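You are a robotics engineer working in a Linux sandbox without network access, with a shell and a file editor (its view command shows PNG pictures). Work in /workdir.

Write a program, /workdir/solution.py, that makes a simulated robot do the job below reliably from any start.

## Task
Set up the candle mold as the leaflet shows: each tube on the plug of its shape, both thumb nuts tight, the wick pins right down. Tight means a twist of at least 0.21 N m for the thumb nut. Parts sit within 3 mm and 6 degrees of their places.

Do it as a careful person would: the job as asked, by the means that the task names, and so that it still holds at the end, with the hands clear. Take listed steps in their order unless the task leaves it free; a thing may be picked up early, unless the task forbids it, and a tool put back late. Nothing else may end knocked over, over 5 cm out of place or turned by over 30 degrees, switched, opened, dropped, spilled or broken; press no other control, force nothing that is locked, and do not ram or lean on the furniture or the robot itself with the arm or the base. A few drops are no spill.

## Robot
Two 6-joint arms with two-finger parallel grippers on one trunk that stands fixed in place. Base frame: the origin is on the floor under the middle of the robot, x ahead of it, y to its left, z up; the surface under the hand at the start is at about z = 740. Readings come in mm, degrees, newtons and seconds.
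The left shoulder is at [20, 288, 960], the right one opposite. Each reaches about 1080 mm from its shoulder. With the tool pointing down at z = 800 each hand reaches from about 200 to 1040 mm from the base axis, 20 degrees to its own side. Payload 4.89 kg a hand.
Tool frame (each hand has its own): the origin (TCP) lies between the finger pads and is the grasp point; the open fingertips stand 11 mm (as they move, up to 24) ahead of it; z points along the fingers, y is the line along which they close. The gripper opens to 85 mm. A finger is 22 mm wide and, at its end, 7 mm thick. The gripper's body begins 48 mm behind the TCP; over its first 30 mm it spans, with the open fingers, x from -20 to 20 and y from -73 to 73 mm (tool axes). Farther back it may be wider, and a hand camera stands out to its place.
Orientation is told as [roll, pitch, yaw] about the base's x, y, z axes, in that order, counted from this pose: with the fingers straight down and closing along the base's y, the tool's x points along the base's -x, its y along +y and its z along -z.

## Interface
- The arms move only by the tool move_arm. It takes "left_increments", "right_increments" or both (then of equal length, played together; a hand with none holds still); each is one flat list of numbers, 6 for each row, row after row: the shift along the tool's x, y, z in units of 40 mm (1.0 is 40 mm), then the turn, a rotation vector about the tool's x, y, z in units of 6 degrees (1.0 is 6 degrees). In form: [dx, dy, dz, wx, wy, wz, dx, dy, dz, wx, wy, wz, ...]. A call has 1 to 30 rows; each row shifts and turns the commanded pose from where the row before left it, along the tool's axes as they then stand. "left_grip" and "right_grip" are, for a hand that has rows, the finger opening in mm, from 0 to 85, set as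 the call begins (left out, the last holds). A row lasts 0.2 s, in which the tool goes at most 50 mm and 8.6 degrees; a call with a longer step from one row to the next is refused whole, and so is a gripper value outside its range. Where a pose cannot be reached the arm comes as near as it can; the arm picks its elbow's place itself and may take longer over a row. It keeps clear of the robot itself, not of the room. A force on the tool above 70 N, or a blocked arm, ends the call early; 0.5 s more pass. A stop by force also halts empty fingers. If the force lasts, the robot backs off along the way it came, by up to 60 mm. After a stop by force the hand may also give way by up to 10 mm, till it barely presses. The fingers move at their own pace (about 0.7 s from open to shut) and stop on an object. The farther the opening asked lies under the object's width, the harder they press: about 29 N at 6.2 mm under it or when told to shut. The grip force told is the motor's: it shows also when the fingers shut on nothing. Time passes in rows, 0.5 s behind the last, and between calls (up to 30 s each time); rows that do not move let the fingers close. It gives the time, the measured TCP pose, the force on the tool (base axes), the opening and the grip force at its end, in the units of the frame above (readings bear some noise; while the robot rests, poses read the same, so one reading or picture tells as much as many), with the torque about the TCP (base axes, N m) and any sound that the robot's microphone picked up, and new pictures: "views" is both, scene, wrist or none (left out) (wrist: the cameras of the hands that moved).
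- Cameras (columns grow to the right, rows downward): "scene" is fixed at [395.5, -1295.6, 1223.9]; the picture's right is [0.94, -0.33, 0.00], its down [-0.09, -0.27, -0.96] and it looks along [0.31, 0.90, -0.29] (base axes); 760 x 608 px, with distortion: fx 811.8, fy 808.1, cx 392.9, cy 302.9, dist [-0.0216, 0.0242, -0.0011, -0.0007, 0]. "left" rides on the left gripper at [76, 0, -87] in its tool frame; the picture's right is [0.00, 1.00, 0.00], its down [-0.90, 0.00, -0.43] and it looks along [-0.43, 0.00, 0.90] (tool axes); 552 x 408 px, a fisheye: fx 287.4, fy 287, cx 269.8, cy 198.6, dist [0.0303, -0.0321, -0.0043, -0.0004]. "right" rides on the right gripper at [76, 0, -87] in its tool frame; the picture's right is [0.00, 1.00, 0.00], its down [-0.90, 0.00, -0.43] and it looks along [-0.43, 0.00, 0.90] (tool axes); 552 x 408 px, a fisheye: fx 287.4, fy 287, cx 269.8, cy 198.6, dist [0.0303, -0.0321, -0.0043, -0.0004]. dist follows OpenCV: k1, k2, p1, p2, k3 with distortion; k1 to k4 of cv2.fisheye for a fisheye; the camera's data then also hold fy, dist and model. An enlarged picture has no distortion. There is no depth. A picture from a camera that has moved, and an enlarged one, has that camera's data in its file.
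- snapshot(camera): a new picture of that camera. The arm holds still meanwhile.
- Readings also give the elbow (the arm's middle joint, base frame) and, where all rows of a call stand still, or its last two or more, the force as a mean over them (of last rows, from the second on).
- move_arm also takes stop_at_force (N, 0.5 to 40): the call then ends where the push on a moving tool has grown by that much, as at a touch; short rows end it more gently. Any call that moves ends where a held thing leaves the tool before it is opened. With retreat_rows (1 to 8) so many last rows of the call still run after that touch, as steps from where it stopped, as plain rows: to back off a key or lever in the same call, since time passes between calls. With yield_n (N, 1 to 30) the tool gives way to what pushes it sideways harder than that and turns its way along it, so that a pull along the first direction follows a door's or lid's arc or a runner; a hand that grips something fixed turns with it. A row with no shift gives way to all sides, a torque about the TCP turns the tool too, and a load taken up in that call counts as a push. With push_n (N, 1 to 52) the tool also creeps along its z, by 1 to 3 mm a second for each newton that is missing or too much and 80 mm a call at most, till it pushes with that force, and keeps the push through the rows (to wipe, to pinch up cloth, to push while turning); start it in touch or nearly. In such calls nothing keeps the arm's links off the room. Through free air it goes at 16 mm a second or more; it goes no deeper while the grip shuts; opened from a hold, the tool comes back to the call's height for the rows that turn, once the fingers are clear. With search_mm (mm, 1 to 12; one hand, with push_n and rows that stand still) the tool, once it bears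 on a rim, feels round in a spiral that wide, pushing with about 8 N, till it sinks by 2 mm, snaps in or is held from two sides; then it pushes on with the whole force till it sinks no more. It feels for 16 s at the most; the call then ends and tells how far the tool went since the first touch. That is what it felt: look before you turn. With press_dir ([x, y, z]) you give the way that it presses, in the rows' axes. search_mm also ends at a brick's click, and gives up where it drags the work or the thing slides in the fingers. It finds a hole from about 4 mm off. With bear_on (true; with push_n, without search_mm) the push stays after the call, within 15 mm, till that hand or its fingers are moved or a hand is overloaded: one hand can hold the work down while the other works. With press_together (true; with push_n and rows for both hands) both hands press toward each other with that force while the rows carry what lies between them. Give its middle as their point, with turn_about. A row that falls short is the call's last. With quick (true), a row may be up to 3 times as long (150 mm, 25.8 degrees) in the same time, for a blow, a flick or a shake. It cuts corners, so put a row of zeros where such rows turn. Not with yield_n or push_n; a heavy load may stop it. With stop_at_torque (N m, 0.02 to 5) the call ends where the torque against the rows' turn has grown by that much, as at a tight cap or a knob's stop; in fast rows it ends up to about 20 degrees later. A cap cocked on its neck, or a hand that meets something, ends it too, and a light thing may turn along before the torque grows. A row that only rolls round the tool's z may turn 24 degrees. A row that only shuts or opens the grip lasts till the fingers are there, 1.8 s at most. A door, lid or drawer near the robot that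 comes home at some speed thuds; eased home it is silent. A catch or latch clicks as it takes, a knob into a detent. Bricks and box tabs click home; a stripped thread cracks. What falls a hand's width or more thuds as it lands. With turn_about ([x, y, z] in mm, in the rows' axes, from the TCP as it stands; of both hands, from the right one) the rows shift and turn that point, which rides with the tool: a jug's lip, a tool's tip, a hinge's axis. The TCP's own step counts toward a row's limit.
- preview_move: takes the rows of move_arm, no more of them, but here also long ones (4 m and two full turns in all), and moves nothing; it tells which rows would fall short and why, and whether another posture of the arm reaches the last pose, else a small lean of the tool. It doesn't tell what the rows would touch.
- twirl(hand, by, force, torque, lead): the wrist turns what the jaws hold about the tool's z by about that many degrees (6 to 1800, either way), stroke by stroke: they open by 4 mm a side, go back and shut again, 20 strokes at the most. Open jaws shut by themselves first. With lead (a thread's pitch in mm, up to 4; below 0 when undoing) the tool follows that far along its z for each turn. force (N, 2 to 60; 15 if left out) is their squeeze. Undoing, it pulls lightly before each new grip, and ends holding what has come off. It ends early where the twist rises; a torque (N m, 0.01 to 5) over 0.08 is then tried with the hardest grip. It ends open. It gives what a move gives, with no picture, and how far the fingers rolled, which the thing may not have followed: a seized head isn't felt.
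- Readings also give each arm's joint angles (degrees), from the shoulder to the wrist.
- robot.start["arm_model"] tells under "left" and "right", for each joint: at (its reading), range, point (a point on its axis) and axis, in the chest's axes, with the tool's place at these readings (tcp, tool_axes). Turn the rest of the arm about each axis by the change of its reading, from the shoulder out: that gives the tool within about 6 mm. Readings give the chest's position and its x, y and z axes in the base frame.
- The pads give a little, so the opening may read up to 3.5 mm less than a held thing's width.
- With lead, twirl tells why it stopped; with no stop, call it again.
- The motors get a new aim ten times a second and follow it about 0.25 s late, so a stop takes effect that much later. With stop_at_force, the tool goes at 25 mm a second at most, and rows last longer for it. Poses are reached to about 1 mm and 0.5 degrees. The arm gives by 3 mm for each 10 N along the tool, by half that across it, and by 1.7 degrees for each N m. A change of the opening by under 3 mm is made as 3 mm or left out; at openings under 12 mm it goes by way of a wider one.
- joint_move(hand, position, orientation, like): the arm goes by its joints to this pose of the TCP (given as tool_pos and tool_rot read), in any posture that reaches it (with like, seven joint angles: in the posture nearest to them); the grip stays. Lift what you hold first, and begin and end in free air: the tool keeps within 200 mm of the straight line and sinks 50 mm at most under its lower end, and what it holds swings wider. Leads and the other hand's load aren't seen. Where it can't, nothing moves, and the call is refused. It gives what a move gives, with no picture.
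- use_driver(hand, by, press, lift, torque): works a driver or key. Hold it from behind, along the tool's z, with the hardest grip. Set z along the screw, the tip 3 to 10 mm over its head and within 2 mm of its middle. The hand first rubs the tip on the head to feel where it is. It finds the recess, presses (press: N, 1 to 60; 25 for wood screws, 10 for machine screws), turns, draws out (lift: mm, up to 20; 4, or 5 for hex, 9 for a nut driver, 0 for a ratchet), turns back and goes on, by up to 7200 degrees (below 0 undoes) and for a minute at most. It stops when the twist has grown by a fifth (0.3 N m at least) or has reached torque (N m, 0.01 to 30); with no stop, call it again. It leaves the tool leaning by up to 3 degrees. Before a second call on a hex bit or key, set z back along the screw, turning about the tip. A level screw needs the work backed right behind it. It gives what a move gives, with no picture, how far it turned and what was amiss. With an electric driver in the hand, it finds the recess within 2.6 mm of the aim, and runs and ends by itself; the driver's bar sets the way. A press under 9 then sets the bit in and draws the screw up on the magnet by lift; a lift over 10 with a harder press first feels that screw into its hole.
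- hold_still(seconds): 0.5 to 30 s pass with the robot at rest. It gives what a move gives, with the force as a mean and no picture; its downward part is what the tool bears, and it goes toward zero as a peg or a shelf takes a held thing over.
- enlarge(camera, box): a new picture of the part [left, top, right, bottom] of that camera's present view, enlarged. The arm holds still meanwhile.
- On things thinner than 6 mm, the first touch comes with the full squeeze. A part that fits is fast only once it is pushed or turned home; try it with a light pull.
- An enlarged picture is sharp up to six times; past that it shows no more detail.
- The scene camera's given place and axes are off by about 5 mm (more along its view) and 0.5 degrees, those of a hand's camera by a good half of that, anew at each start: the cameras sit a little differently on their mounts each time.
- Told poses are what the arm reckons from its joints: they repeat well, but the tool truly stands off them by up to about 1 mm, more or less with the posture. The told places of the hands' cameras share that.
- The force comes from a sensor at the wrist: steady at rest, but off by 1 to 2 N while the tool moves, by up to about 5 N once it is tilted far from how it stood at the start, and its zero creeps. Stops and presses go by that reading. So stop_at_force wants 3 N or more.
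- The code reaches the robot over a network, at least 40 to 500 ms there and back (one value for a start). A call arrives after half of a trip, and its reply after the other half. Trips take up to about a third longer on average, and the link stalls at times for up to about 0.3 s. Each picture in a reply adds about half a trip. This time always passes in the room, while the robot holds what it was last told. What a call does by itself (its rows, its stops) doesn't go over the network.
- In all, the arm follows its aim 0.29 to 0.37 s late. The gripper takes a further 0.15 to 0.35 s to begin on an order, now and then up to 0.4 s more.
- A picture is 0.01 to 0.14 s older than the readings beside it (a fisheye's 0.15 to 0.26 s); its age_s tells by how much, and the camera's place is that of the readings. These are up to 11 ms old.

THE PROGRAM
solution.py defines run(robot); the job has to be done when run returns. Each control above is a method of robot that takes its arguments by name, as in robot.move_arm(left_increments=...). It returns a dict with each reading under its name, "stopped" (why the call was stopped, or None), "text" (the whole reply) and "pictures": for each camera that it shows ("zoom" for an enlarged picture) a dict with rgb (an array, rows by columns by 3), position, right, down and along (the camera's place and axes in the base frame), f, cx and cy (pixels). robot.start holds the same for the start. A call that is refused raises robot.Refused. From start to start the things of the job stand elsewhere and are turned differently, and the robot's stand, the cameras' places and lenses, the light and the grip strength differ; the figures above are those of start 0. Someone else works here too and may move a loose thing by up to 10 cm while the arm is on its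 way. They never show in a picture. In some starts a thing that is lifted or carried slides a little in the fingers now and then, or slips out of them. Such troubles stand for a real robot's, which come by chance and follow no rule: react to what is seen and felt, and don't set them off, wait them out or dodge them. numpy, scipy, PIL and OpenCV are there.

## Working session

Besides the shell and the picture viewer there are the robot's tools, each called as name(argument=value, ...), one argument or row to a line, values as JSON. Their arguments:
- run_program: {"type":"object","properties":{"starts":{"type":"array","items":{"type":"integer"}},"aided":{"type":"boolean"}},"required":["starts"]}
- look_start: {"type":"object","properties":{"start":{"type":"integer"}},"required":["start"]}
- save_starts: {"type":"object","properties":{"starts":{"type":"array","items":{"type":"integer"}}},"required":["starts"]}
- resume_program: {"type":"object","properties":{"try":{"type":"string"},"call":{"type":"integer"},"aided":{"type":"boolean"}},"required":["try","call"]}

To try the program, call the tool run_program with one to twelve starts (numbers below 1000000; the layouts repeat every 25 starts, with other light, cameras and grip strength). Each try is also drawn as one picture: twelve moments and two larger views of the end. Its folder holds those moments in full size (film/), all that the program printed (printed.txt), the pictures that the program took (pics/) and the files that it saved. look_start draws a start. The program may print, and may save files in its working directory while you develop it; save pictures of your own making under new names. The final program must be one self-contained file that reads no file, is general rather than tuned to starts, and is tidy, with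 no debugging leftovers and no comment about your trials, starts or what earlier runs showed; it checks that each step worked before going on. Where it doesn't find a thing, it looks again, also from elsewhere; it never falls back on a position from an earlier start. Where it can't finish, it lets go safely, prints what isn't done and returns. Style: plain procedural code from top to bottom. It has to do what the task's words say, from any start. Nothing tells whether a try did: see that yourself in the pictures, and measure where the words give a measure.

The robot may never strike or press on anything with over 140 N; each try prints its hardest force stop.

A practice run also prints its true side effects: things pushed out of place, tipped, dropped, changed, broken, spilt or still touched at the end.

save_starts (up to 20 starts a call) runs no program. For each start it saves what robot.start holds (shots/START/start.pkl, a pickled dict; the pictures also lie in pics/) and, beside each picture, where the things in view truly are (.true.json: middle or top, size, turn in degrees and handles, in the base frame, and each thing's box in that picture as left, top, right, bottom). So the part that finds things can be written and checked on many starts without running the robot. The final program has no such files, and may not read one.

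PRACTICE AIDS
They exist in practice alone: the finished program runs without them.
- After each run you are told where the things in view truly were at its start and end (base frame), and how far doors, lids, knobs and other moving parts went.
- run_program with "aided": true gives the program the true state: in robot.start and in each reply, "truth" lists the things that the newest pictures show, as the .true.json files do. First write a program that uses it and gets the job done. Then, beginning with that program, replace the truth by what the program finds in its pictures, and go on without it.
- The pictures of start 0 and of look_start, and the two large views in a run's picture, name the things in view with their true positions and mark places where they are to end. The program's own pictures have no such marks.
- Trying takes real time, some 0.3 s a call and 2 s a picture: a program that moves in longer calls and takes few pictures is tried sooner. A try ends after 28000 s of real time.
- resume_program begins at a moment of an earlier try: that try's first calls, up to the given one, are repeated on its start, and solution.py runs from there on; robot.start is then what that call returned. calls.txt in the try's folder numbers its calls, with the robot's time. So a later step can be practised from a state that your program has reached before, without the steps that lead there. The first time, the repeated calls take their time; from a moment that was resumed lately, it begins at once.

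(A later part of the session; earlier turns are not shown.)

```bash
cd /workdir && cat src/80_job.py
```

```text
# ---------------------------------------------------------------- taking parts and putting them in place

def holds(hand, part):
    give = 25 if part.kind == "seal" else 3.5
    return state.readings[f"{hand}_grasp_force"] > 1.5 and -3.5 < part.width - gap_of(hand) < give


def plan_grip(part, hands):
    plan = choose_grip(part, hands)
    if np.isinf(plan.cost):
        part.where = "lost"
        raise Trouble(f"the {NAMES[part.kind]} is out of reach")
    return plan


def take(part):
    """Measure a part, close the fingers on it, lift it and look how it sits in them."""
    plan, seemed = plan_grip(part, HANDS), part.pose
    measure_loose(plan.hand, part, raised(part.pose @ plan.grip, 55))
    if fallen(part.pose) or norm(turn_of(inv(seemed) @ part.pose)) > 20:
        plan = plan_grip(part, [plan.hand])
    hand, grip, width = plan.hand, plan.grip, plan.width
    part.width = width
    tool = part.pose @ grip
    part.failed.append(grip)
    travel(hand, raised(tool, 38), grip=opening(width))
    blocked = lower(hand, tool[2, 3], 5) > 2.5
    if not blocked:
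        set_gap(hand, 0)
    if blocked or not holds(hand, part):
        set_gap(hand, opening(width))
        raise Trouble(f"the fingers did not close on the {NAMES[part.kind]}")
    part.in_hand, part.hand, part.where, part.tries = inv(grip), hand, "hand", 0
    if part.kind in TUBES and slant_of(part.in_hand) > 90:
        other_end_up = frame((0, 0, TUBE_HEIGHT), (180, 0, 0))
        part.pose, part.in_hand = part.pose @ other_end_up, part.in_hand @ other_end_up
    state.held[hand] = part
    if part.kind in PLATES and norm((part.pose - state.base.pose)[:2, 3]) < 10:
        # A plate that sits askew on the studs comes free once it is level.
        move(hand, standing(*part.pose[:3, 3], yaw_of(part.pose)) @ grip, turn=1, stop_at_force=10)
    lift(hand, 50)
    travel(hand, aloft(hand, tool_of(hand)))
    measure_load(hand)
    if part.kind in PLATES and (part.in_hand @ grip)[2, 3] > 4 and len(part.failed) == 1:
        lay_down(part, back=True)
        raise Trouble(f"the {NAMES[part.kind]} has slid to the fingertips")
    part.failed = []


def release(part):
    state.held[part.hand] = None
    set_gap(part.hand, opening(part.width))
    lift(part.hand, 40)


def lay_down(part, back=False):
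    """Set the held part on the table, on a free spot or back where it came from, and let go once it rests."""
    hand = part.hand
    tool = choose_spot(part) if may_be_laid(part.kind, part.in_hand) and not back else part.pose @ inv(part.in_hand)
    travel(hand, raised(tool, 25))
    lower(hand, tool[2, 3] - 8, 4)
    part.pose, part.where = tool_of(hand) @ part.in_hand, "table"
    release(part)


def hand_over(seal):
    """Hold the upturned seal on end and let the other hand take it from the side of the plugs."""
    giver, taker, held_at = seal.hand, OTHER[seal.hand], inv(seal.in_hand)
    facing_taker = frame((540, 0, 1070), (-90 if taker == "left" else 90, 0, 0))
    stand = min((facing_taker @ standing(0, 0, 0, end) for end in (-90, 90)), key=lambda stand: (stand @ held_at)[2, 2])
    beside = -25 * np.sign(apply(held_at, (0, 0, fingertip(seal.width)))[0])
    grip = min((raised(grip_on("seal", beside, spin, 45), -4) for spin in spins("seal")), key=lambda grip: (stand @ grip)[2, 2])
    travel(giver, raised(tool_of(giver), stand[2, 3] - tool_of(giver)[2, 3]))
    stopped = move(giver, stand @ held_at, step=25, turn=6, rest=1)
    stopped = stopped or move(taker, stand @ grip @ frame((0, 0, -70)), step=25, turn=6, rest=1, grip=opening(seal.width))
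    match = measure(taker, "seal", stand @ squash_of(seal), (5, 5, 5, 3, 3, 3), 8)
    if stopped or match.share < 0.3 or move(taker, match.pose @ inv(squash_of(seal)) @ grip, step=10, stop_at_force=6):
        raise Trouble("the seal could not be handed over")
    set_gap(taker, 0)
    if not holds(taker, seal):
        raise Trouble("the fingers did not close on the seal")
    seal.hand, seal.in_hand, state.held[giver], state.held[taker] = taker, inv(grip), None, seal
    set_gap(giver, 85)
    park(giver)
    measure_load(taker)


def wiggle(hand, radius, twist):
    """Circle and twist the load under a light push, so that it drops past the edge on which it has caught."""
    centre = tool_of(hand)
    goals = [frame(centre[:3, 3] + radius * np.array([np.cos(phase), np.sin(phase), 0]),
                   (0, 0, twist * np.sin(2 * phase))) @ frame(-centre[:3, 3]) @ centre
             for phase in np.linspace(0, 2 * np.pi, 25)[1:]]
    move(hand, *goals, centre, push_n=4, press_dir=(-centre[2, :3]).tolist())


def feed_down(hand, height):
    """Lower the load till the TCP is at a height, and tell whether it got there."""
    part = state.held[hand]
    kind = part.kind
    for radius in (0.8, 0.8, 0.8, 1.4, 2.0, None):
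        short = lower(hand, height - 6, 5) - 6
        if not holds(hand, part):
            part.pose = raised(tool_of(hand) @ part.in_hand, -short)
            raise Trouble(f"the {NAMES[kind]} left the fingers")
        if short < {"bar": 2, "pin": 3}.get(kind, 4.5):
            return True
        if radius:
            wiggle(hand, radius, 0.9 if kind in PLATES else 0)
    return False


def gauge_pin(part, place):
    """Measure a held pin against the bare table, and feel on the bar how far it stands out of the fingers."""
    hand, (along, across) = part.hand, state.base.pose[:3, :2].T
    hover = place @ inv(part.in_hand)
    along, across = along * np.sign(along @ -outward_of(hand, hover)), across * np.sign(across @ -hover[:3, 0])
    far, near = (raised(frame(across * aside) @ hover, 25) for aside in (70, -125))
    travel(hand, far if reachable(hand, far) else within_reach(hand, near, 3))
    view = measure_load(hand)
    beside = frame(along * 12) @ place @ inv(part.in_hand)
    travel(hand, raised(beside, 4))
    if lower(hand, beside[2, 3] - 18, 3, step=2) < 1:
        raise Trouble("the wick pin's point did not meet the bar")
    error = (tool_of(hand) @ part.in_hand)[2, 3] - state.base.pose[2, 3] - ENTRY["pin"]
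    lift(hand, 8)
    guess = raised(view.tool @ part.in_hand, -error)
    part.in_hand = inv(view.tool) @ best_fit("whole pin", [guess], [view], (4, 4, 0.3, 2, 2, 0.01), 6, guess).pose


def put(part, spin):
    """Lower the held part onto its place and let go of it there."""
    hand, kind = part.hand, part.kind
    probes = STUD_ENDS if kind in PLATES else np.zeros((1, 3))

    def tool_at(height):
        return place_of(part, spin, height) @ inv(part.in_hand)

    hover = ENTRY[kind] + 8
    target = next(other for other in state.parts if other.kind == "bar") if kind == "pin" else state.base
    measure_target(hand, target, tool_at(hover), apply(place_of(part, spin, hover), probes))
    if kind == "pin":
        gauge_pin(part, place_of(part, spin, hover))
    else:
        travel(hand, within_reach(hand, tool_at(hover + 25 * (kind in TUBES)), 3))
        measure_load(hand)
    settle(hand, tool_at(hover), apply(part.in_hand, probes))
    if not feed_down(hand, tool_at(SEAT[kind])[2, 3]):
        move(hand, tool_at(hover), step=8, turn=3)
        raise Trouble(f"the {NAMES[kind]} did not go down")
    part.pose, part.where = place_of(part, spin, SEAT[kind]), "mold"
    release(part)


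def inspect(part):
    """Look whether a part that was let go sits in its place."""
    hand = part.hand
    slack = (1, 1, 5, 0.5, 0.5, 0.01) if part.kind in ("pin", "nut") else (2, 2, 4, 3, 2, 2)
    match = measure(hand, part.kind, part.pose, slack, 6, screens=screens_for(hand, tool_of(hand), part))
    offset = inv(part.pose) @ match.pose
    if match.share < 0.35:
        part.where = "lost"
    elif norm(offset[:3, 3]) > 3 or lean_of(offset) > (1.5 if part.kind in PLATES else 4):
        part.pose, part.where = match.pose, "table"
    if part.where != "mold":
        raise Trouble(f"the {NAMES[part.kind]} does not sit in its place")


def recover():
    """After a trouble: note what has left the fingers, and lift the hands clear."""
    for hand in HANDS:
        part = state.held[hand]
        if part and not holds(hand, part):
            part.where, state.held[hand] = "lost", None
        if not state.held[hand] and state.readings[f"{hand}_grasp_force"] > 1.5:
            set_gap(hand, opening(gap_of(hand)))
        move(hand, aloft(hand, tool_of(hand)), step=10, turn=3)


def persist(step, *arguments):
    """Do a step; after a trouble get clear, look again where need be, and try anew."""
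    for attempts_left in reversed(range(12)):
        try:
            if state.stale:
                find_parts()
            return step(*arguments)
        except Trouble:
            if not attempts_left:
                raise
            recover()


def next_part(parts):
    """Of one step's parts, the first that is not yet in place; one that is hemmed in waits for the others."""
    waiting = [part for part in parts if part.where != "mold"]
    for part in waiting:
        if part.where == "hand":
            return part
    if any(part.where == "lost" for part in waiting):
        find_parts()
    seen = [part for part in waiting if part.where == "table"]
    if not seen:
        raise Trouble(f"a {NAMES[waiting[0].kind]} is not to be seen")
    return next((part for part in seen if choose_grip(part).cost < COLLISION), seen[0])


def install(parts):
    """Bring one more part to its place; one that has fallen over is first turned up again, grip by grip."""
    part = next_part(parts)
    for _ in range(4):
        if part.where == "table":
            take(part)
        if part.kind == "seal" and slant_of(part.in_hand) > 90:
            hand_over(part)
        spin = placing(part.hand, part, part.in_hand)[1]
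        part.tries += 1
        if spin is not None and part.tries <= 3:
            put(part, spin)
            return inspect(part)
        lay_down(part)
    raise Trouble(f"the {NAMES[part.kind]} cannot be brought to its place")


# ---------------------------------------------------------------- the thumb nuts

PITCH, NUT_SEAT = 1.25, SEAT["bar"] + BAR_HEIGHT
SNUG, TIGHT_ENOUGH, TIGHT = 0.12, 0.235, 0.32


def swing(hand, grip, angle, step, **options):
    """Turn the hand clockwise about the axis of the nut that it holds by this grip."""
    nut, before = inv(grip), tool_of(hand)
    if lean_of(grip) > 1:
        options["turn_about"], step = nut[:3, 3].tolist(), min(step, 8)
    count = int(np.ceil(abs(angle) / step))
    stopped = play(hand, [[0, 0, 0, *nut[:3, 2].round(6) * -angle / count]] * count, **options)
    if stopped and "torque" not in stopped:
        raise Trouble(stopped)
    return (turn_of(before @ inv(tool_of(hand)))[2] + 20) % 360 - 20, bool(stopped)


def twist_on(hand, nut):
    """The wrist's torque reading about a nut's axis."""
    lever = (tool_of(hand)[:3, 3] - nut.pose[:3, 3]) / 1000
    return state.readings[f"{hand}_torque"][2] + np.cross(lever, state.readings[f"{hand}_contact_force"])[2]


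def measure_nut(hand, nut):
    """Measure a nut on its stud, and tell how far it is from the bar."""
    match = measure(hand, "nut", nut.pose, (3, 3, 3, 0.3, 0.3, 0.01), 5, margin=10)
    if match.share < 0.4:
        state.stale = True
        raise Trouble("a nut is not where it was seen")
    nut.pose = match.pose
    return nut.pose[2, 3] - state.base.pose[2, 3] - NUT_SEAT


def approach_nut(nut):
    hand, grip, stroke = choose_swing(nut)
    travel(hand, aloft(hand, standing(*nut.pose[:3, 3]) @ grip), grip=WIDTH["nut"] + PLAY)
    return hand, grip, stroke


def grasp_nut(hand, grip, nut):
    """Close the fingers on a nut, and tell the torque reading from just before."""
    start = standing(*nut.pose[:3, 3]) @ grip
    if tool_of(hand)[2, 3] > start[2, 3] + 8:
        move(hand, raised(start, 22), step=10, turn=3)
    settle(hand, start, inv(grip)[None, :3, 3])
    idle = twist_on(hand, nut)
    set_gap(hand, 0)
    if not holds(hand, nut):
        raise Trouble("the fingers did not close on a nut")
    return idle


def run_down(nut, clearance):
    """Screw a nut down till it is that near the bar, or snug on it."""
    hand, grip, stroke = approach_nut(nut)
    for _ in range(int(3000 / stroke) + 4):
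        left_over = measure_nut(hand, nut)
        if clearance and left_over < clearance + 0.4:
            return lift(hand, 25)
        grasp_nut(hand, grip, nut)
        angle = min(stroke, (left_over - clearance) / PITCH * 360) if clearance else stroke
        angle, resisted = swing(hand, grip, angle, 24, yield_n=3, stop_at_torque=SNUG)
        set_gap(hand, WIDTH["nut"] + 9)
        if resisted and left_over - angle / 360 * PITCH < 2:
            return lift(hand, 25)
        swing(hand, grip, -angle, 24)
    raise Trouble("a nut does not come down")


def tighten(nut):
    """Turn a nut on in short steps till it stands the full twist, or the fingers slip on it once it is tight enough."""
    hand, grip, stroke = approach_nut(nut)
    peak, step = 0.0, 13.0
    for _ in range(int(1000 / stroke) + 2):
        measure_nut(hand, nut)
        idle, angle, done = grasp_nut(hand, grip, nut), 0.0, False
        while not done and angle < stroke - 5:
            step = min(step, stroke - angle)
            swing(hand, grip, step, 16, yield_n=3)
            twist = twist_on(hand, nut) - idle
            angle, peak = angle + step, max(peak, twist)
            done = twist > TIGHT or (peak > TIGHT_ENOUGH and twist < peak - 0.15)
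            step = np.clip((TIGHT_ENOUGH - peak) * 400, 13, 47)
        set_gap(hand, WIDTH["nut"] + 9)
        if done:
            return lift(hand, 25)
        swing(hand, grip, -angle, 24)
    raise Trouble("a nut does not get tight")


def clamp(first, second):
    """Bring the nuts down and tighten them by turns, so that the bar stays level."""
    persist(run_down, first, 2)
    persist(run_down, second, 0)
    for nut in (first, second, first):
        persist(tighten, nut)


# ---------------------------------------------------------------- the job

def begin(robot):
    state.robot, state.readings = robot, dict(robot.start)
    state.mount = {hand: np.eye(4) for hand in HANDS}
    state.held = dict.fromkeys(HANDS)
    state.lens = {hand: make_view(robot.start["pictures"][hand], tool_of(hand), 85, np.eye(4)) for hand in HANDS}
    state.calibrated, state.surveys, state.stale = set(), 0, True
    state.pin_holes, state.misses = [], []
    state.base = SimpleNamespace(kind="base", order=0, where="mold", pose=np.eye(4))
    places = [("seal", 0), *((tube, 0) for tube in TUBES), ("bar", 0), ("nut", -STUD_X), ("nut", STUD_X),
              *(("pin", x) for x in PLUG_X.values())]
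    state.parts = [SimpleNamespace(kind=kind, order=order, slot=slot, where="lost", pose=np.eye(4), failed=[],
                                   width=WIDTH[kind])
                   for order, (kind, slot) in enumerate(places, 1)]


def let_go():
    """Put down whatever is still held, and take both hands clear of the work."""
    for hand in HANDS:
        try:
            recover()
            if state.held[hand]:
                lay_down(state.held[hand])
        except (Trouble, state.robot.Refused) as trouble:
            print(f"Could not put down what the {hand} hand holds: {trouble}")
    for hand in HANDS:
        park(hand)


def run(robot):
    begin(robot)
    seal, tubes, bar, nuts, pins = ([part for part in state.parts if part.kind in kinds]
                                    for kinds in (["seal"], TUBES, ["bar"], ["nut"], ["pin"]))
    tight = False
    try:
        for parts in (seal, tubes, bar, nuts):
            for _ in parts:
                persist(install, parts)
        clamp(*nuts)
        tight = True
        for _ in pins:
            persist(install, pins)
        print("The mold is set up.")
    except (Trouble, robot.Refused) as trouble:
        missing = ", ".join(NAMES[part.kind] for part in state.parts if part.where != "mold") or "nothing"
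        print(f"Stopped: {trouble}. Not in place: {missing}. The thumb nuts are {'' if tight else 'not '}tight.")
    let_go()
```

```bash
cd /workdir && cat src/50_arm.py src/70_plan.py
```

```text
# ---------------------------------------------------------------- moving the arms

state = SimpleNamespace()


class Trouble(Exception):
    """A step went otherwise than planned."""


def call(control, **arguments):
    reply = getattr(state.robot, control)(**arguments)
    state.readings.update(reply)
    return reply


def play(hand, rows, **options):
    """Play rows of shifts (mm) and turns (degrees), and tell why the arm stopped short, if it did."""
    for first in range(0, len(rows), 30):
        options[f"{hand}_increments"] = (np.array(rows[first:first + 30]) / (40, 40, 40, 6, 6, 6)).ravel().tolist()
        stopped = call("move_arm", **options)["stopped"]
        if stopped:
            return stopped
    return None


def tool_of(hand):
    pose = frame(state.readings[f"{hand}_tool_pos"])
    pose[:3, :3] = Rotation.from_euler("xyz", state.readings[f"{hand}_tool_rot"], degrees=True).as_matrix()
    return pose @ frame(turn=(0, 180, 0))


def gap_of(hand):
    return state.readings[f"{hand}_finger_gap"]


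def posture(hand, tool):
    """The arm at a tool pose: the reach it has to spare, the angle of its last joint, points along its wrist."""
    side = 1 if hand == "left" else -1
    shoulder = np.array([60, 420 * side, 960])
    wrist = apply(tool, (0, 0, -242)) - shoulder
    radius = max(np.hypot(*wrist[:2]), 140)
    heading = np.arctan2(wrist[1], wrist[0]) + side * np.arcsin(134 / radius)
    across = np.array([-np.sin(heading), np.cos(heading), 0])
    outward = unit(np.cross(tool[:3, 2], across))
    links = wrist + np.array([(0, 0), (-100, 0), (-100, 67 * side), (-100, 134 * side)]) @ (outward, across)
    return SimpleNamespace(spare=817 - norm(links[-1]), wrist=links + shoulder,
                           last_joint=np.degrees(np.arctan2(outward @ tool[:3, 1], -outward @ tool[:3, 0])))


def reachable(hand, tool, spare=4):
    if tool[2, 2] > -0.45:
        return False
    arm = posture(hand, tool)
    return arm.spare > spare and abs(arm.last_joint) < 168


def path_between(hand, start, goal, step, turn):
    """Evenly spaced tool poses along a straight line, spinning the way round that the last joint allows."""
    ends = []
    for pose in (start, goal):
        axis = np.cross(UP, -pose[:3, 2])
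        lean = unit(axis) * np.degrees(np.arctan2(norm(axis), -pose[2, 2]))
        ends.append(np.concatenate([pose[:3, 3], lean, [yaw_of(frame(turn=-lean) @ pose) + 180]]))
    change = ends[1] - ends[0]
    wrist_turn = posture(hand, goal).last_joint - posture(hand, start).last_joint
    change[6] = wrap(change[6] + wrist_turn) - wrist_turn
    count = int(np.ceil(max(norm(change[:3]) / step, (norm(change[3:6]) + abs(change[6])) / turn, 1)))
    stages = [ends[0] + change * i / count for i in range(count + 1)]
    return [frame(stage[:3], stage[3:6]) @ pointing_down(0, 0, 0, stage[6]) for stage in stages]


def move(hand, *goals, step=40, turn=8, rest=0, grip=None, **options):
    """Take the tool through these poses, and tell why it stopped short, if it did."""
    poses = [tool_of(hand)]
    for goal in goals:
        poses += path_between(hand, poses[-1], goal, step, turn)[1:]
    changes = [inv(before) @ after for before, after in zip(poses, poses[1:])]
    if grip is not None:
        options[f"{hand}_grip"] = float(grip)
    return play(hand, [[*change[:3, 3], *turn_of(change)] for change in changes] + [[0] * 6] * rest, **options)


def snapshot(hand):
    picture = state.robot.snapshot(camera=hand)["pictures"][hand]
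    return make_view(picture, tool_of(hand), gap_of(hand), state.mount[hand])


def lens_view(hand, tool, gap):
    """What the hand camera would take in from a tool pose; its image is not a new one."""
    view = SimpleNamespace(**vars(state.lens[hand]))
    view.camera = tool @ state.mount[hand] @ inv(view.tool) @ view.camera
    view.tool, view.screens = tool, gripper_blocks(tool, gap)
    return view


def close_view(hand, points, margin=8.0, screens=()):
    """An enlarged picture of those points that are in sight, with a margin in mm round them."""
    view = lens_view(hand, tool_of(hand), gap_of(hand))
    points = points[in_sight(view, points, 2, screens)]
    if not len(points):
        return snapshot(hand)
    pixels, size = project(view, points), np.array(view.image.shape[1::-1])
    border = margin * view.focal[0] / norm(points - view.camera[:3, 3], axis=1).min()
    side = np.clip(np.ptp(pixels, axis=0).max() + 2 * border, 92, 300)
    corner = np.clip((pixels.min(axis=0) + pixels.max(axis=0) - side) / 2, 0, size - side)
    picture = state.robot.enlarge(camera=hand, box=[int(v) for v in (*corner, *corner + side)])["pictures"]["zoom"]
    return make_view(picture, tool_of(hand), gap_of(hand), state.mount[hand])


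def load_blocks(hand, tool):
    """The blocks of the part in this hand, if there is one, at a tool pose."""
    part = state.held[hand]
    return solids(part.kind, tool @ part.in_hand) if part else []


def outward_of(hand, tool):
    """The level direction in which the arm stretches to a tool pose."""
    return unit(tool[:3, 3] * (1, 1, 0) - (60, 420 if hand == "left" else -420, 0))


def leaned(hand, tool, lean):
    """The tool pose with its wrist leaned toward the arm, which lets it reach farther."""
    return frame(tool[:3, 3], np.cross(outward_of(hand, tool), UP) * lean) @ frame(-tool[:3, 3]) @ tool


def aloft(hand, tool):
    """The pose above a tool pose at which hand and load clear everything; it leans if need be."""
    for lean in range(0, 35, 4):
        pose = leaned(hand, tool, lean)
        lowest = bottom_of(gripper_blocks(pose, 0) + load_blocks(hand, pose))
        pose = raised(pose, max(0, TABLE + STUD_TOP + (28 if state.held[hand] else 18) - lowest))
        if posture(hand, pose).spare > 4:
            break
    return pose


def travel(hand, goal, grip=None):
    """Go up, across and down to a pose, feeling for obstacles on the way down; a short step is made straight."""
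    if tool_of(OTHER[hand])[0, 3] > 450:
        park(OTHER[hand])
    above, stopped = aloft(hand, goal), None
    near = norm((goal - tool_of(hand))[:2, 3]) < 12 and norm(turn_of(inv(goal) @ tool_of(hand))) < 10
    if not near:
        stopped = move(hand, aloft(hand, tool_of(hand)), above, step=25, rest=1, grip=grip)
    if not stopped and (near or norm(above - goal) > 0.01):
        stopped = move(hand, goal, step=10, turn=3, rest=1, grip=grip, stop_at_force=8)
    if stopped:
        raise Trouble(stopped)


def park(hand):
    move(hand, aloft(hand, tool_of(hand)), pointing_down(400, 480 if hand == "left" else -480, 1080))


def set_gap(hand, gap):
    move(hand, grip=gap, rest=1)


def settle(hand, goal, probes):
    """Bring the probes (tool frame) right over their places; the arm only takes steps of 1 mm and 0.5 degrees."""
    for attempt in range(10):
        tool = tool_of(hand)
        miss = apply(goal, probes) - apply(tool, probes)
        askew = abs(turn_of(goal @ inv(tool))).max() > 0.3 + 0.03 * attempt
        if not askew and norm(miss[:, :2], axis=1).max() < 0.4 + 0.05 * attempt and abs(miss[:, 2]).max() < 2:
            return
        stopped = move(hand, goal if askew else frame(miss.mean(axis=0)) @ tool, step=10, turn=3, stop_at_force=8)
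        if stopped:
            raise Trouble(stopped)


def lower(hand, height, force, step=10):
    """Go straight down till the TCP is at a height or the hand feels a push, and tell how far it fell short."""
    tool = tool_of(hand)
    move(hand, raised(tool, height - tool[2, 3]), step=step, stop_at_force=force)
    return tool_of(hand)[2, 3] - height


def lift(hand, height):
    stopped = move(hand, raised(tool_of(hand), height), step=8)
    if stopped:
        raise Trouble(stopped)


# ---------------------------------------------------------------- choosing grips

SEAT = {"seal": BASE_TOP, "bar": BASE_TOP + SEAL_PLATE + TUBE_HEIGHT, "nut": 118.0,
        "pin": BASE_TOP + SEAL_PLATE + TUBE_HEIGHT + BAR_HEIGHT + PIN_HEAD - PIN_LENGTH,
        **dict.fromkeys(TUBES, BASE_TOP + SEAL_PLATE)}
ENTRY = {"seal": STUD_TOP, "bar": STUD_TOP, "nut": STUD_TOP, "pin": SEAT["bar"] + BAR_HEIGHT,
         **dict.fromkeys(TUBES, BASE_TOP + SEAL_TOP)}
WIDTH = {"seal": 58.0, "bar": 24.0, "nut": 29.0, "pin": 15.0, **dict.fromkeys(TUBES, 50.0)}
GRIP_ZONE = {"seal": (1.2, SEAL_PLATE), "bar": (2.5, BAR_HEIGHT), "nut": (4.5, NUT_HEIGHT),
             "pin": (PIN_LENGTH - PIN_HEAD + 3, PIN_LENGTH), **dict.fromkeys(TUBES, (45.0, TUBE_HEIGHT))}
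PLAY, WRIST_RADIUS = 12.0, 55.0
DETOUR, COLLISION = 40.0, 300.0


def opening(width):
    return min(85.0, width + PLAY)


@cache
def gripper_points(gap):
    """Points on the hand's surface (tool frame) for any opening from this one down by PLAY."""
    half, tip = gap / 2, fingertip(gap - PLAY)
    slices = [((-11, 11), (half - 4, half + 7), tip), ((-11, 11), (half, half + 13.5), tip - 5),
              ((-11, 11), (half, half + 13.5), tip - 20), ((-14, 14), (half, half + 22), tip - 36),
              ((-19, 19), (half - 10, half + 32), tip - 45), ((-20, 20), (0, max(half + 32, 62)), -48),
              ((-20, 20), (0, max(half + 32, 69)), -62), ((-57, 100), (0, 20), -80), ((-38, 38), (0, 38), -100),
              ((-60, 60), (0, 60), -185)]
    points = np.vstack([np.stack(np.meshgrid(*[np.linspace(low, high, int((high - low) / (7 if z > -70 else 14)) + 2)
                                               for low, high in (x, y)], [z]), -1).reshape(-1, 3) for x, y, z in slices])
    return np.vstack([points, points * (1, -1, 1)])


def crowding(hand, tool, width, blocks):
    """A cost that grows as the hand or the wrist comes near things, and is large where it would hit one."""
    points, wrist = apply(tool, gripper_points(opening(width))), posture(hand, tool).wrist
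    cost = COLLISION * (min(points[:, 2].min(), wrist[:, 2].min() - WRIST_RADIUS) < TABLE - 2)
    for block in blocks:
        room = distance_to(block, wrist).min() - WRIST_RADIUS
        if distance_to(block, tool[:3, 3]) < 200:
            room = min(room, distance_to(block, points).min())
        cost += max(0.0, 8 - room) * 0.5 + COLLISION * (room < -1)
    return cost


def strain(hand, tool):
    """A cost that grows as the arm nears the end of its reach or of its last joint."""
    arm = posture(hand, tool)
    return max(0, 30 - arm.spare) / 10 + abs(arm.last_joint) / 200


def obstacles(without):
    blocks = solids("base", state.base.pose) + [box(hole, (-28, -28, -6), (28, 28, 30)) for hole in state.pin_holes]
    for part in state.parts:
        if part is not without and part.where in ("table", "mold"):
            blocks += solids(part.kind, part.pose)
            if part.kind == "bar":
                blocks.append(box(part.pose, (-140, -12, TABLE - part.pose[2, 3]), (140, 12, 0)))
    return blocks


def grip_on(kind, x, spin, tilt, roll=0):
    """A tool pose in an upright part's frame, with the pads on the part's grip zone."""
    (floor, top), width = GRIP_ZONE[kind], WIDTH[kind]
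    pose = pointing_down(0, 0, 0, spin) @ frame(turn=(roll, tilt, 0))
    tip_height = floor + 9 * abs(pose[2, 0]) + 0.3 * width * abs(pose[2, 1])
    middle = np.array([x, 0, min((floor + top) / 2, floor + 15)])
    pose[:3, 3] = middle + pose[:3, 2] * ((middle[2] - tip_height) / -pose[2, 2] - fingertip(width))
    return pose


def grips(kind):
    """The ways to take an upright part: cost, the tool's pose in the part's frame, the width between the pads."""
    shifts, rolls = ((0, -20, 20, -35, 35), (0, -4, 4)) if kind in PLATES else ((0,), (0,))
    tilts = (0, -8, -15, -22, -30) if kind == "pin" else (0, -8, 8, -15, 15, -22, 22, -30, 30)
    return [(abs(x) / 8 + abs(tilt) / 4 + 3 * abs(roll), grip_on(kind, x, spin, tilt, roll), WIDTH[kind])
            for x in shifts for tilt in tilts for roll in rolls for spin in spins(kind)]


def upturned_seal_grip(x, spin, tilt):
    """A deep, leaning grip from the seal's underside; the plugs keep it off the table."""
    return TURNED_OVER @ raised(grip_on("seal", x, spin, tilt), -5)


def fallen_grips(kind, pose):
    """The ways to take a fallen part.  Fingers that lean along it by 45 degrees can turn it up; others only carry it.

    Each hold tells its cost, a point on the part's axis, the heading of the lean, how far back from the
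    point and under it the fingers' lowest corner goes, and the part's width there.
    """
    if kind in PLATES:
        return grips(kind) if pose[2, 2] > 0 else [
            (abs(x) / 8, upturned_seal_grip(x, spin, tilt), WIDTH[kind])
            for x in (-20, 20, -35, 35, -50, 50) for spin in spins(kind) for tilt in (-30, 30)]
    top = np.degrees(np.arctan2(pose[1, 2], pose[0, 2]))
    if kind in TUBES:
        width = 58 if kind == "hex" else 50
        holds = [(29 - back, TUBE_HEIGHT / 2, top + end, back, 16, width) for back in (29, 15) for end in (0, 180)]
        holds += [(DETOUR, TUBE_HEIGHT / 2, top + side, 8, 0, TUBE_HEIGHT) for side in (-90, 90)]
    elif kind == "pin":
        holds = [(0, PIN_LENGTH - PIN_HEAD / 2, top + end, 7, 6, WIDTH[kind]) for end in (0, 180)]
        holds += [(5, along, top + end, 7, 2 + along / 35, 4) for along in (70, 52, 35, 20) for end in (0, 180)]
    elif pose[2, 2] < -0.7:
        holds = [(0, 10, heading, 4, 4.5, WIDTH[kind]) for heading in range(0, 360, 20)]
    else:
        holds = [(0, 10, top, 7, 12, WIDTH[kind])]
    return [(cost + lean / 15 * (1 + camera_under / 90) + DETOUR * (lean < 45 and kind != "pin"),
             inv(pose) @ standing(*apply(pose, (0, 0, along)), heading)
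             @ frame((np.interp(lean, (0, 45), (min(back, 11), back)), 0, -under), (0, lean, 0))
             @ pointing_down(-11, 0, fingertip(width), camera_under), width)
            for cost, along, heading, back, under, width in holds for lean in (45, 30, 15, 0) for camera_under in (0, 180)]


def spins(kind):
    """The turns about its axis that leave a part's gripped faces as they were."""
    step = {"seal": 180, "bar": 180, "hex": 60, "square": 90}.get(kind, 15)
    return range(0, 360, step)


def place_of(part, spin, height):
    """A part's pose at its place on the mold, turned by spin, with its underside at a height over the base's."""
    x = part.slot
    if part.kind in TUBES:
        x = PLUG_X[part.kind] * np.sign(state.base.pose[:3, 0] @ state.parts[0].pose[:3, 0])
    return state.base.pose @ standing(x, 0, height, spin)


def slant_of(in_hand):
    """The angle by which a held part is off upright while the fingers point down."""
    return np.degrees(np.arccos(np.clip(-in_hand[2, 2], -1, 1)))


def may_be_laid(kind, in_hand):
    return kind != "pin" or slant_of(in_hand) > 38


def placing(hand, part, in_hand):
    """The cost and the spin with which a hand best puts a part that it holds like this in its place.

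    The spin is None where the part has to be laid on the table and taken anew.
    """
    best = (DETOUR if may_be_laid(part.kind, in_hand) else np.inf, None)
    if part.kind != "pin" and slant_of(in_hand) > 40:
        return best
    blocks = obstacles(part)
    for spin in spins(part.kind):
        seated = place_of(part, spin, SEAT[part.kind]) @ inv(in_hand)
        hover = place_of(part, spin, ENTRY[part.kind] + 12) @ inv(in_hand)
        if reachable(hand, seated) and reachable(hand, hover):
            cost = strain(hand, hover)
            if cost < best[0]:
                best = min(best, (cost + crowding(hand, seated, WIDTH[part.kind], blocks), spin), key=lambda option: option[0])
    return best


def similar(grip, other):
    return norm(grip[:3, 3] - other[:3, 3]) < 12 and abs(grip[:3, 1] @ other[:3, 1]) > 0.9


def choose_grip(part, hands=HANDS):
    """The best way to take a part and put it in its place; its cost is infinite if there is none."""
    blocks, options = obstacles(part), []
    for cost, grip, width in fallen_grips(part.kind, part.pose) if fallen(part.pose) else grips(part.kind):
        cost += sum(15 for failed in part.failed if similar(grip, failed))
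        for hand in hands:
            tool = part.pose @ grip
            if reachable(hand, tool) and reachable(hand, raised(tool, 55), 1):
                options.append(SimpleNamespace(cost=cost + strain(hand, raised(tool, 55)), hand=hand, grip=grip, width=width))
    best, known = SimpleNamespace(cost=np.inf), {}
    for option in sorted(options, key=lambda option: option.cost):
        if option.cost < best.cost:
            option.cost += crowding(option.hand, part.pose @ option.grip, option.width, blocks)
        if option.cost < best.cost:
            key = option.hand, *inv(option.grip)[:3, 2:].round(2).flat
            if key not in known:
                known[key] = placing(option.hand, part, inv(option.grip))[0]
            option.cost += known[key]
            best = min(best, option, key=lambda option: option.cost)
    return best


def resting(part, spot):
    """The pose in which a held part can be laid on a spot: as near to upright as the hand can turn it."""
    slant, down = slant_of(part.in_hand), part.in_hand[2, :2]
    if part.kind in PLATES or (part.kind != "pin" and not 53 < slant < 143):
        return spot if slant < 90 else nut_stances(spot)[1]
    step = 360 / SIDES[part.kind] if SIDES.get(part.kind) else 1
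    spin = step * round((-90 - np.degrees(np.arctan2(down[1], down[0]))) / step)
    height, along, pitch = {"pin": (5, PIN_LENGTH / 2, -3), "nut": (14, 10, 0)}.get(part.kind, (25, TUBE_HEIGHT / 2, 0))
    return lying(spot, height, along, 0, pitch) @ standing(0, 0, 0, spin)


def choose_spot(part):
    """The tool pose that lays the held part on bare table, where it is handy for the next grip."""
    hand, blocks = part.hand, obstacles(part)
    axis = np.linspace(*STUD_ENDS, 7) if part.kind in PLATES else np.zeros((1, 3))

    def awkwardness(place):
        room = sample(state.room, (apply(place, axis)[None, :, :2] - WORK_AREA[0]) / CELL).min()
        spare = posture(hand, pointing_down(*place[:2, 3], TABLE + 60)).spare
        return (max(0, 110 - room) / 5 + COLLISION * (room < 35) + max(0, 200 - spare) / 10
                + norm(place[:3, 3] - state.base.pose[:3, 3]) / 50)

    places = [standing(*spot, TABLE, yaw) for _, _, spot in peaks(state.room, 45, 60, 40) for yaw in range(0, 360, 30)]
    options = []
    for place in sorted(places, key=awkwardness)[:36]:
        tool = resting(part, place) @ inv(part.in_hand)
        if reachable(hand, tool, 30):
            laid = SimpleNamespace(**{**vars(part), "pose": tool @ part.in_hand, "failed": []})
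            cost = awkwardness(place) + strain(hand, tool) + crowding(hand, tool, part.width, blocks)
            options.append((cost + choose_grip(laid).cost, tool))
    return min(options, key=lambda option: option[0], default=(0, part.pose @ inv(part.in_hand)))[1]


def choose_swing(nut):
    """The hand, its pose at the start of a stroke (about the nut's foot) and the stroke that turn a nut best."""
    foot, blocks, options = standing(*nut.pose[:3, 3]), obstacles(nut), []
    for hand in HANDS:
        middle = posture(hand, pointing_down(*nut.pose[:3, 3])).last_joint
        for tilt in (0, -8, -15, -22, -30):
            for half in range(10, 121 if tilt else 151, 10):
                ends = [grip_on("nut", 0, middle + side * half, tilt) for side in (1, -1)]
                if not all(reachable(hand, raised(foot @ end, 12)) and crowding(hand, foot @ end, nut.width, blocks) < COLLISION
                           for end in ends):
                    break
                options.append((half + tilt + (hand == nut.hand) - strain(hand, foot @ ends[0]), hand, ends[0], 2 * half))
    if not options:
        raise Trouble("a nut is out of reach")
    return max(options, key=lambda option: option[0])[1:]
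```

```bash
cd /workdir && cat src/60_look.py
```

```text
# ---------------------------------------------------------------- looking for parts and measuring them

STATIONS = (("right", 660, -480, 0), ("right", 660, -150, 0), ("right", 850, -450, 150), ("right", 840, -130, 165),
            ("left", 660, 170, 0), ("left", 845, 150, -165))
LEAST_SHARE = {"base": 0.45, "seal": 0.33, "bar": 0.45, "nut": 0.45, "pin": 0.35, **dict.fromkeys(TUBES, 0.44)}


def edge_points(kind, pose, eye):
    return apply(pose, outline(kind, apply(inv(pose), eye))[0])


def shown(view, kind, pose):
    """The share of a part's outline that a view takes in."""
    return in_sight(view, edge_points(kind, pose, view.camera[:3, 3]), 6).mean()


def best_views(views, kind, pose):
    """Up to three views that show a part well, the fullest and nearest first."""
    def merit(view):
        return shown(view, kind, pose) ** 3 / norm(view.camera[:3, 3] - pose[:3, 3]) ** 2
    views = sorted(views, key=merit, reverse=True)
    return [view for view in views[:3] if merit(view) >= 0.45 * merit(views[0])]


def stack_blocks(base_pose):
    """The blocks of the parts on the mold, for any pose of the base."""
    shift = base_pose @ inv(state.base.pose)
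    return [block for part in state.parts if part.where == "mold" for block in solids(part.kind, shift @ part.pose)]


def middle_of(kind, pose):
    """A part's frame, shifted to the middle of the zone where it is gripped."""
    return pose @ frame((0, 0, np.mean(GRIP_ZONE[kind]) if kind in GRIP_ZONE else 0))


def slack_of(kind, pose):
    """How far a rough pose of a part may be off, along and about the part's axes."""
    if kind in (*PLATES, "base"):
        return {"seal": (12, 8, 8, 6, 4, 3), "bar": (14, 8, 5, 2, 4, 3), "base": (10, 10, 3, 0.5, 0.5, 3)}[kind]
    spin = 10 if SIDES.get(kind) else 0.01
    if lean_of(pose) > 45:
        return (5, 2, 6, 10 if kind == "pin" else 2, 10, spin / 5)
    if pose[2, 3] > TABLE + 20:
        return (6, 6, 5, 4, 4, spin)
    return (6, 6, 2, 1.5, 1.5, spin) if kind == "pin" else (6, 6, 2, 0.4, 0.4, spin)


def recognise(views, kind, groups):
    """Of each group of guesses, the one that fits the pictures best; the best match of all comes first."""
    found = []
    for guesses in groups:
        chosen = best_views(views, kind, guesses[0])
        screens = stack_blocks(guesses[0]) if kind == "base" else ()

        def refit(pose, among):
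            return fit(kind, pose, among, slack_of(kind, pose), 10, middle_of(kind, pose), screens)

        match = max((refit(guess, chosen[:1]) for guess in guesses), key=lambda match: match.support)
        chosen = best_views(views, kind, match.pose)
        if kind == "pin" and fallen(match.pose):
            match = refit(match.pose, chosen)
        match.share = np.mean([fit(kind, match.pose, [view], (5, 5, 4, 1, 0.5, 1), 8, screens=screens).share for view in chosen])
        found.append(match)
    return sorted(found, key=lambda match: -match.share)


def within_reach(hand, tool, spare=8):
    """The tool pose, drawn toward the arm as far as is needed to reach it."""
    while posture(hand, tool).spare < spare:
        tool = frame(outward_of(hand, tool) * -5) @ tool
    return tool


def survey():
    """Pictures of the whole work area; each survey looks from other places than the one before."""
    shift = frame(((0, 0, 0), (-50, 60, 30), (30, -70, 0), (-110, -40, 60))[state.surveys % 4])
    state.surveys += 1
    views = {hand: [] for hand in HANDS}
    for hand, x, y, yaw in STATIONS:
        station = within_reach(hand, shift @ pointing_down(x, y, 1050, yaw))
        travel(hand, station, grip=None if state.held[hand] else 85)
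        views[hand].append(snapshot(hand))
        views[hand][-1].screens += load_blocks(hand, tool_of(hand))
    return views


def calibrate(hand):
    """Find where the camera truly sits on the hand, by looking at the base while the hand turns and shifts."""
    centre = within_reach(hand, pointing_down(*state.base.pose[:2, 3], 1000))
    straight = centre @ frame(turn=(0, 0, -posture(hand, centre).last_joint))
    views = []
    for turn, shift in ((-115, 0), (115, 0), (0, 0), (0, 100)):
        travel(hand, straight @ frame((shift, 0, 0), (0, 0, turn)))
        views.append(close_view(hand, edge_points("base", state.base.pose, tool_of(hand)[:3, 3]), 15))
    match = fit("base", level(state.base.pose), views, (8, 8, 0.05, 0.3, 0.3, 1.5), 12, mount_slack=(3, 3, 3, 0.4, 0.4, 0.4))
    if match.share < 0.5:
        raise Trouble("the base is not where it was seen")
    state.mount[hand] = match.mount @ state.mount[hand]
    state.base.pose = match.pose


def screens_for(hand, tool, target):
    """What may hide a part from the hand camera: the load and the other parts."""
    blocks = load_blocks(hand, tool)
    for part in state.parts:
        if part.where == "mold" and (target.where != "mold" or part.order > target.order):
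            blocks += solids(part.kind, part.pose)
    return [(pose, half + 1) for pose, half in blocks]


def shift_mold(shift):
    for part in (state.base, *state.parts):
        if part.where == "mold":
            part.pose = shift @ part.pose


def viewpoint(hand, kind, pose, near, probes, target):
    """The tool pose, turned like `near` and not far from it, whose picture pins down some points of a part best."""
    def doubt(tool):
        view = lens_view(hand, tool, gap_of(hand))
        eye = view.camera[:3, 3]
        points, tangent = outline(kind, apply(inv(pose), eye))[:2]
        points, tangent = apply(pose, points), tangent @ pose[:3, :3].T
        seen = in_sight(view, points, 12, screens_for(hand, tool, target))
        edges = SimpleNamespace(points=points[seen], across=unit(np.cross(points - eye, tangent))[seen])
        terms = motion_terms(edges, pose) * (1000 / norm(edges.points - eye, axis=1))[:, None]
        spread = inv(terms.T @ terms + 0.01 * np.eye(6))
        ends = SimpleNamespace(points=np.repeat(probes, 3, axis=0), across=np.tile(np.eye(3), (len(probes), 1)))
        levers = motion_terms(ends, pose)
        return np.sqrt(np.trace(levers @ spread @ levers.T) / len(probes)) + 0.001 * norm(tool - near)
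    options = [frame(pose[:3, :3] @ (x, y, z)) @ aloft(hand, near)
               for x in (-80, -40, 0, 40, 80) for y in (-70, -35, 0, 35, 70) for z in (0, 50)]
    return min((tool for tool in options if reachable(hand, tool)), key=doubt, default=aloft(hand, near))


def look_at(hand, kind, guesses, margin=8.0, screens=()):
    """An enlarged picture that takes in a part at any of these poses."""
    eye = lens_view(hand, tool_of(hand), 0).camera[:3, 3]
    return close_view(hand, np.vstack([edge_points(kind, guess, eye) for guess in guesses]), margin, screens)


def best_fit(kind, guesses, views, slack=None, reach=8, about=None, screens=()):
    """Fit a part to close pictures, beginning with each of the guesses till one leads to a clear match."""
    look = "bar over mold" if kind == "bar" and guesses[0][2, 3] > TABLE + 60 else kind
    matches = []
    for guess in guesses:
        doubt, pivot = (slack, about) if slack else (slack_of(kind, guess), middle_of(kind, guess))
        for scale in (1.0, 0.5):
            matches.append(fit(look, guess, views, np.multiply(doubt, scale), reach * scale, pivot, screens))
            if kind in PLATES:
                # The long sides of a plate match even where it is shifted along them.
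                matches[-1].share *= ramp(matches[-1].firmness, -0.04, 0.1)
        if max(match.share for match in matches) > 0.75:
            break
    return max(matches, key=lambda match: match.share)


def measure(hand, kind, guess, slack, reach, screens=(), margin=8.0):
    return best_fit(kind, [guess], [look_at(hand, kind, [guess], margin, screens)], slack, reach, screens=screens)


def stances(kind, pose):
    """The ways in which a part may truly lie that seems to be at a pose."""
    middle = middle_of(kind, pose)
    if kind in PLATES:
        ways = [pose, level(pose), raised(level(pose), REST_HEIGHT)]
        if kind == "seal":
            ways += [pose @ END_FOR_END, pose @ TURNED_OVER, pose @ TURNED_OVER @ END_FOR_END]
        return [way @ frame((shift, 0, 0)) for shift in (0, -22, 22, -44, 44) for way in ways]
    if kind == "nut":
        return [pose, *nut_stances(frame(middle[:3, 3] - UP * np.interp(pose[2, 2], (-1, 0, 1), (6, 14, 10))))]
    if kind == "pin" and fallen(pose):
        return [raised(middle @ frame(turn=(pitch, 0, 0)) @ inv(middle) @ pose, height)
                for height in (0, -6, 6) for pitch in (0, -10, 10)]
    return [pose]


def measure_loose(hand, part, hover):
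    """Measure a part before it is taken: from just above, or from two sides if it has fallen or was missed."""
    kind, guesses = part.kind, stances(part.kind, part.pose)
    middle, views, places = middle_of(kind, part.pose)[:3, 3], [], [hover]
    if fallen(part.pose) or part.failed:
        centre = apply(solids(kind, part.pose)[0][0], (0, 0, 0))
        above = pointing_down(*centre, np.degrees(np.arctan2(-hover[0, 1], hover[1, 1])))
        places = [within_reach(hand, aloft(hand, above @ frame((-30, side, 0)))) for side in (-35, 35)]
    for place in places:
        travel(hand, place, grip=WIDTH[kind] + 25)
        screens = screens_for(hand, place, part)
        views.append(look_at(hand, kind, guesses, screens=screens))
    match = best_fit(kind, guesses, views, screens=screens)
    if match.share < (0.4 if len(views) == 1 else 0.33):
        part.where = "lost"
        state.misses.append(middle)
        raise Trouble(f"the {NAMES[kind]} is not where it was seen")
    part.pose = match.pose


def measure_target(hand, target, near, probes):
    """Measure the base, or the bar on it, from close to the tool pose that will work on it."""
    shift_mold(level(state.base.pose) @ inv(state.base.pose))
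    travel(hand, viewpoint(hand, target.kind, target.pose, near, probes, target))
    match = measure(hand, target.kind, target.pose, (4, 4, 0.5, 0.15, 0.15, 1.5), 8,
                    screens=screens_for(hand, tool_of(hand), target))
    if match.share < 0.4:
        state.stale = True
        raise Trouble(f"the {NAMES[target.kind]} is not where it was seen")
    shift_mold(match.pose @ inv(target.pose))


def squash_of(part):
    """The scaling of a held part: the rubber seal gives to the width between the fingers."""
    return np.diag([1, gap_of(part.hand) / WIDTH["seal"] if part.kind == "seal" else 1, 1, 1])


def measure_load(hand):
    """Measure how the part sits in the fingers, as it may have slid or tipped in them, and hand back the picture."""
    part, tool = state.held[hand], tool_of(hand)
    squashed = squash_of(part)
    floor, top = GRIP_ZONE[part.kind]
    guesses = [raised(tool @ frame(turn=(0, tip, 0)), -slide) @ part.in_hand @ squashed
               for tip in (0, -5, 5) for slide in np.arange(0, top - floor, 5)]
    kind = "whole pin" if part.kind == "pin" else part.kind
    view = look_at(hand, kind, guesses)
    match = best_fit(kind, guesses, [view], (3, 1, 3, 3, 3, 1), 6, about=tool)
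    if match.share < 0.3:
        raise Trouble(f"the {NAMES[part.kind]} is not in the fingers as it should be")
    part.in_hand = inv(tool) @ match.pose @ inv(squashed)
    return view


def find_base(views):
    matches = recognise(views, "base", upright_guesses(views, "base") + [[state.base.pose]] * bool(state.calibrated))
    if not matches or matches[0].share < LEAST_SHARE["base"]:
        raise Trouble("the base is not to be seen")
    pose = matches[0].pose
    flip = pose[:3, 0] @ state.base.pose[:3, 0] < 0
    shift_mold(level(pose @ frame(turn=(0, 0, 180 * flip))) @ inv(state.base.pose))


def find_loose_parts(views):
    """Give each loose part the best match of its kind that no other part explains."""
    loose, ranked = [part for part in state.parts if part.where in ("table", "lost")], []
    for kind in dict.fromkeys(part.kind for part in loose):
        groups, alike = upright_guesses(views, kind), [part for part in loose if part.kind == kind]
        if state.surveys > 1 and any(part.where == "lost" or fallen(part.pose) for part in alike):
            groups += fallen_guesses(views, kind) + [[part.pose] for part in alike]
        for match in recognise(views, kind, groups):
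            middle = middle_of(kind, match.pose)[:3, 3]
            if match.share > LEAST_SHARE[kind]:
                ranked.append((match.share - sum(0.15 for miss in state.misses if norm(miss - middle) < 12),
                               kind, match.pose, middle))
    for part in loose:
        part.where = "lost"
    for _, kind, pose, middle in sorted(ranked, key=lambda entry: -entry[0]):
        wanted = [part for part in loose if part.kind == kind and part.where == "lost"]
        known = [block for part in state.parts if part.where in ("table", "mold") for block in solids(part.kind, part.pose)]
        if wanted and all(distance_to(block, middle) > 1 for block in known):
            wanted[0].pose, wanted[0].where = pose, "table"


def find_parts():
    """Survey the table and bring the places of the base and of all loose parts up to date."""
    views = survey()
    find_base(views["right"] + views["left"])
    for hand in reversed(HANDS):
        if hand not in state.calibrated:
            calibrate(hand)
            state.calibrated.add(hand)
            views[hand] = [remounted(view, state.mount[hand]) for view in views[hand]]
    find_loose_parts(views["right"] + views["left"])
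    state.room = free_room(views["right"] + views["left"])
    state.pin_holes = state.pin_holes or [part.pose for part in state.parts if part.kind == "pin"
                                          and part.where == "table" and not fallen(part.pose)]
    state.stale = False
```

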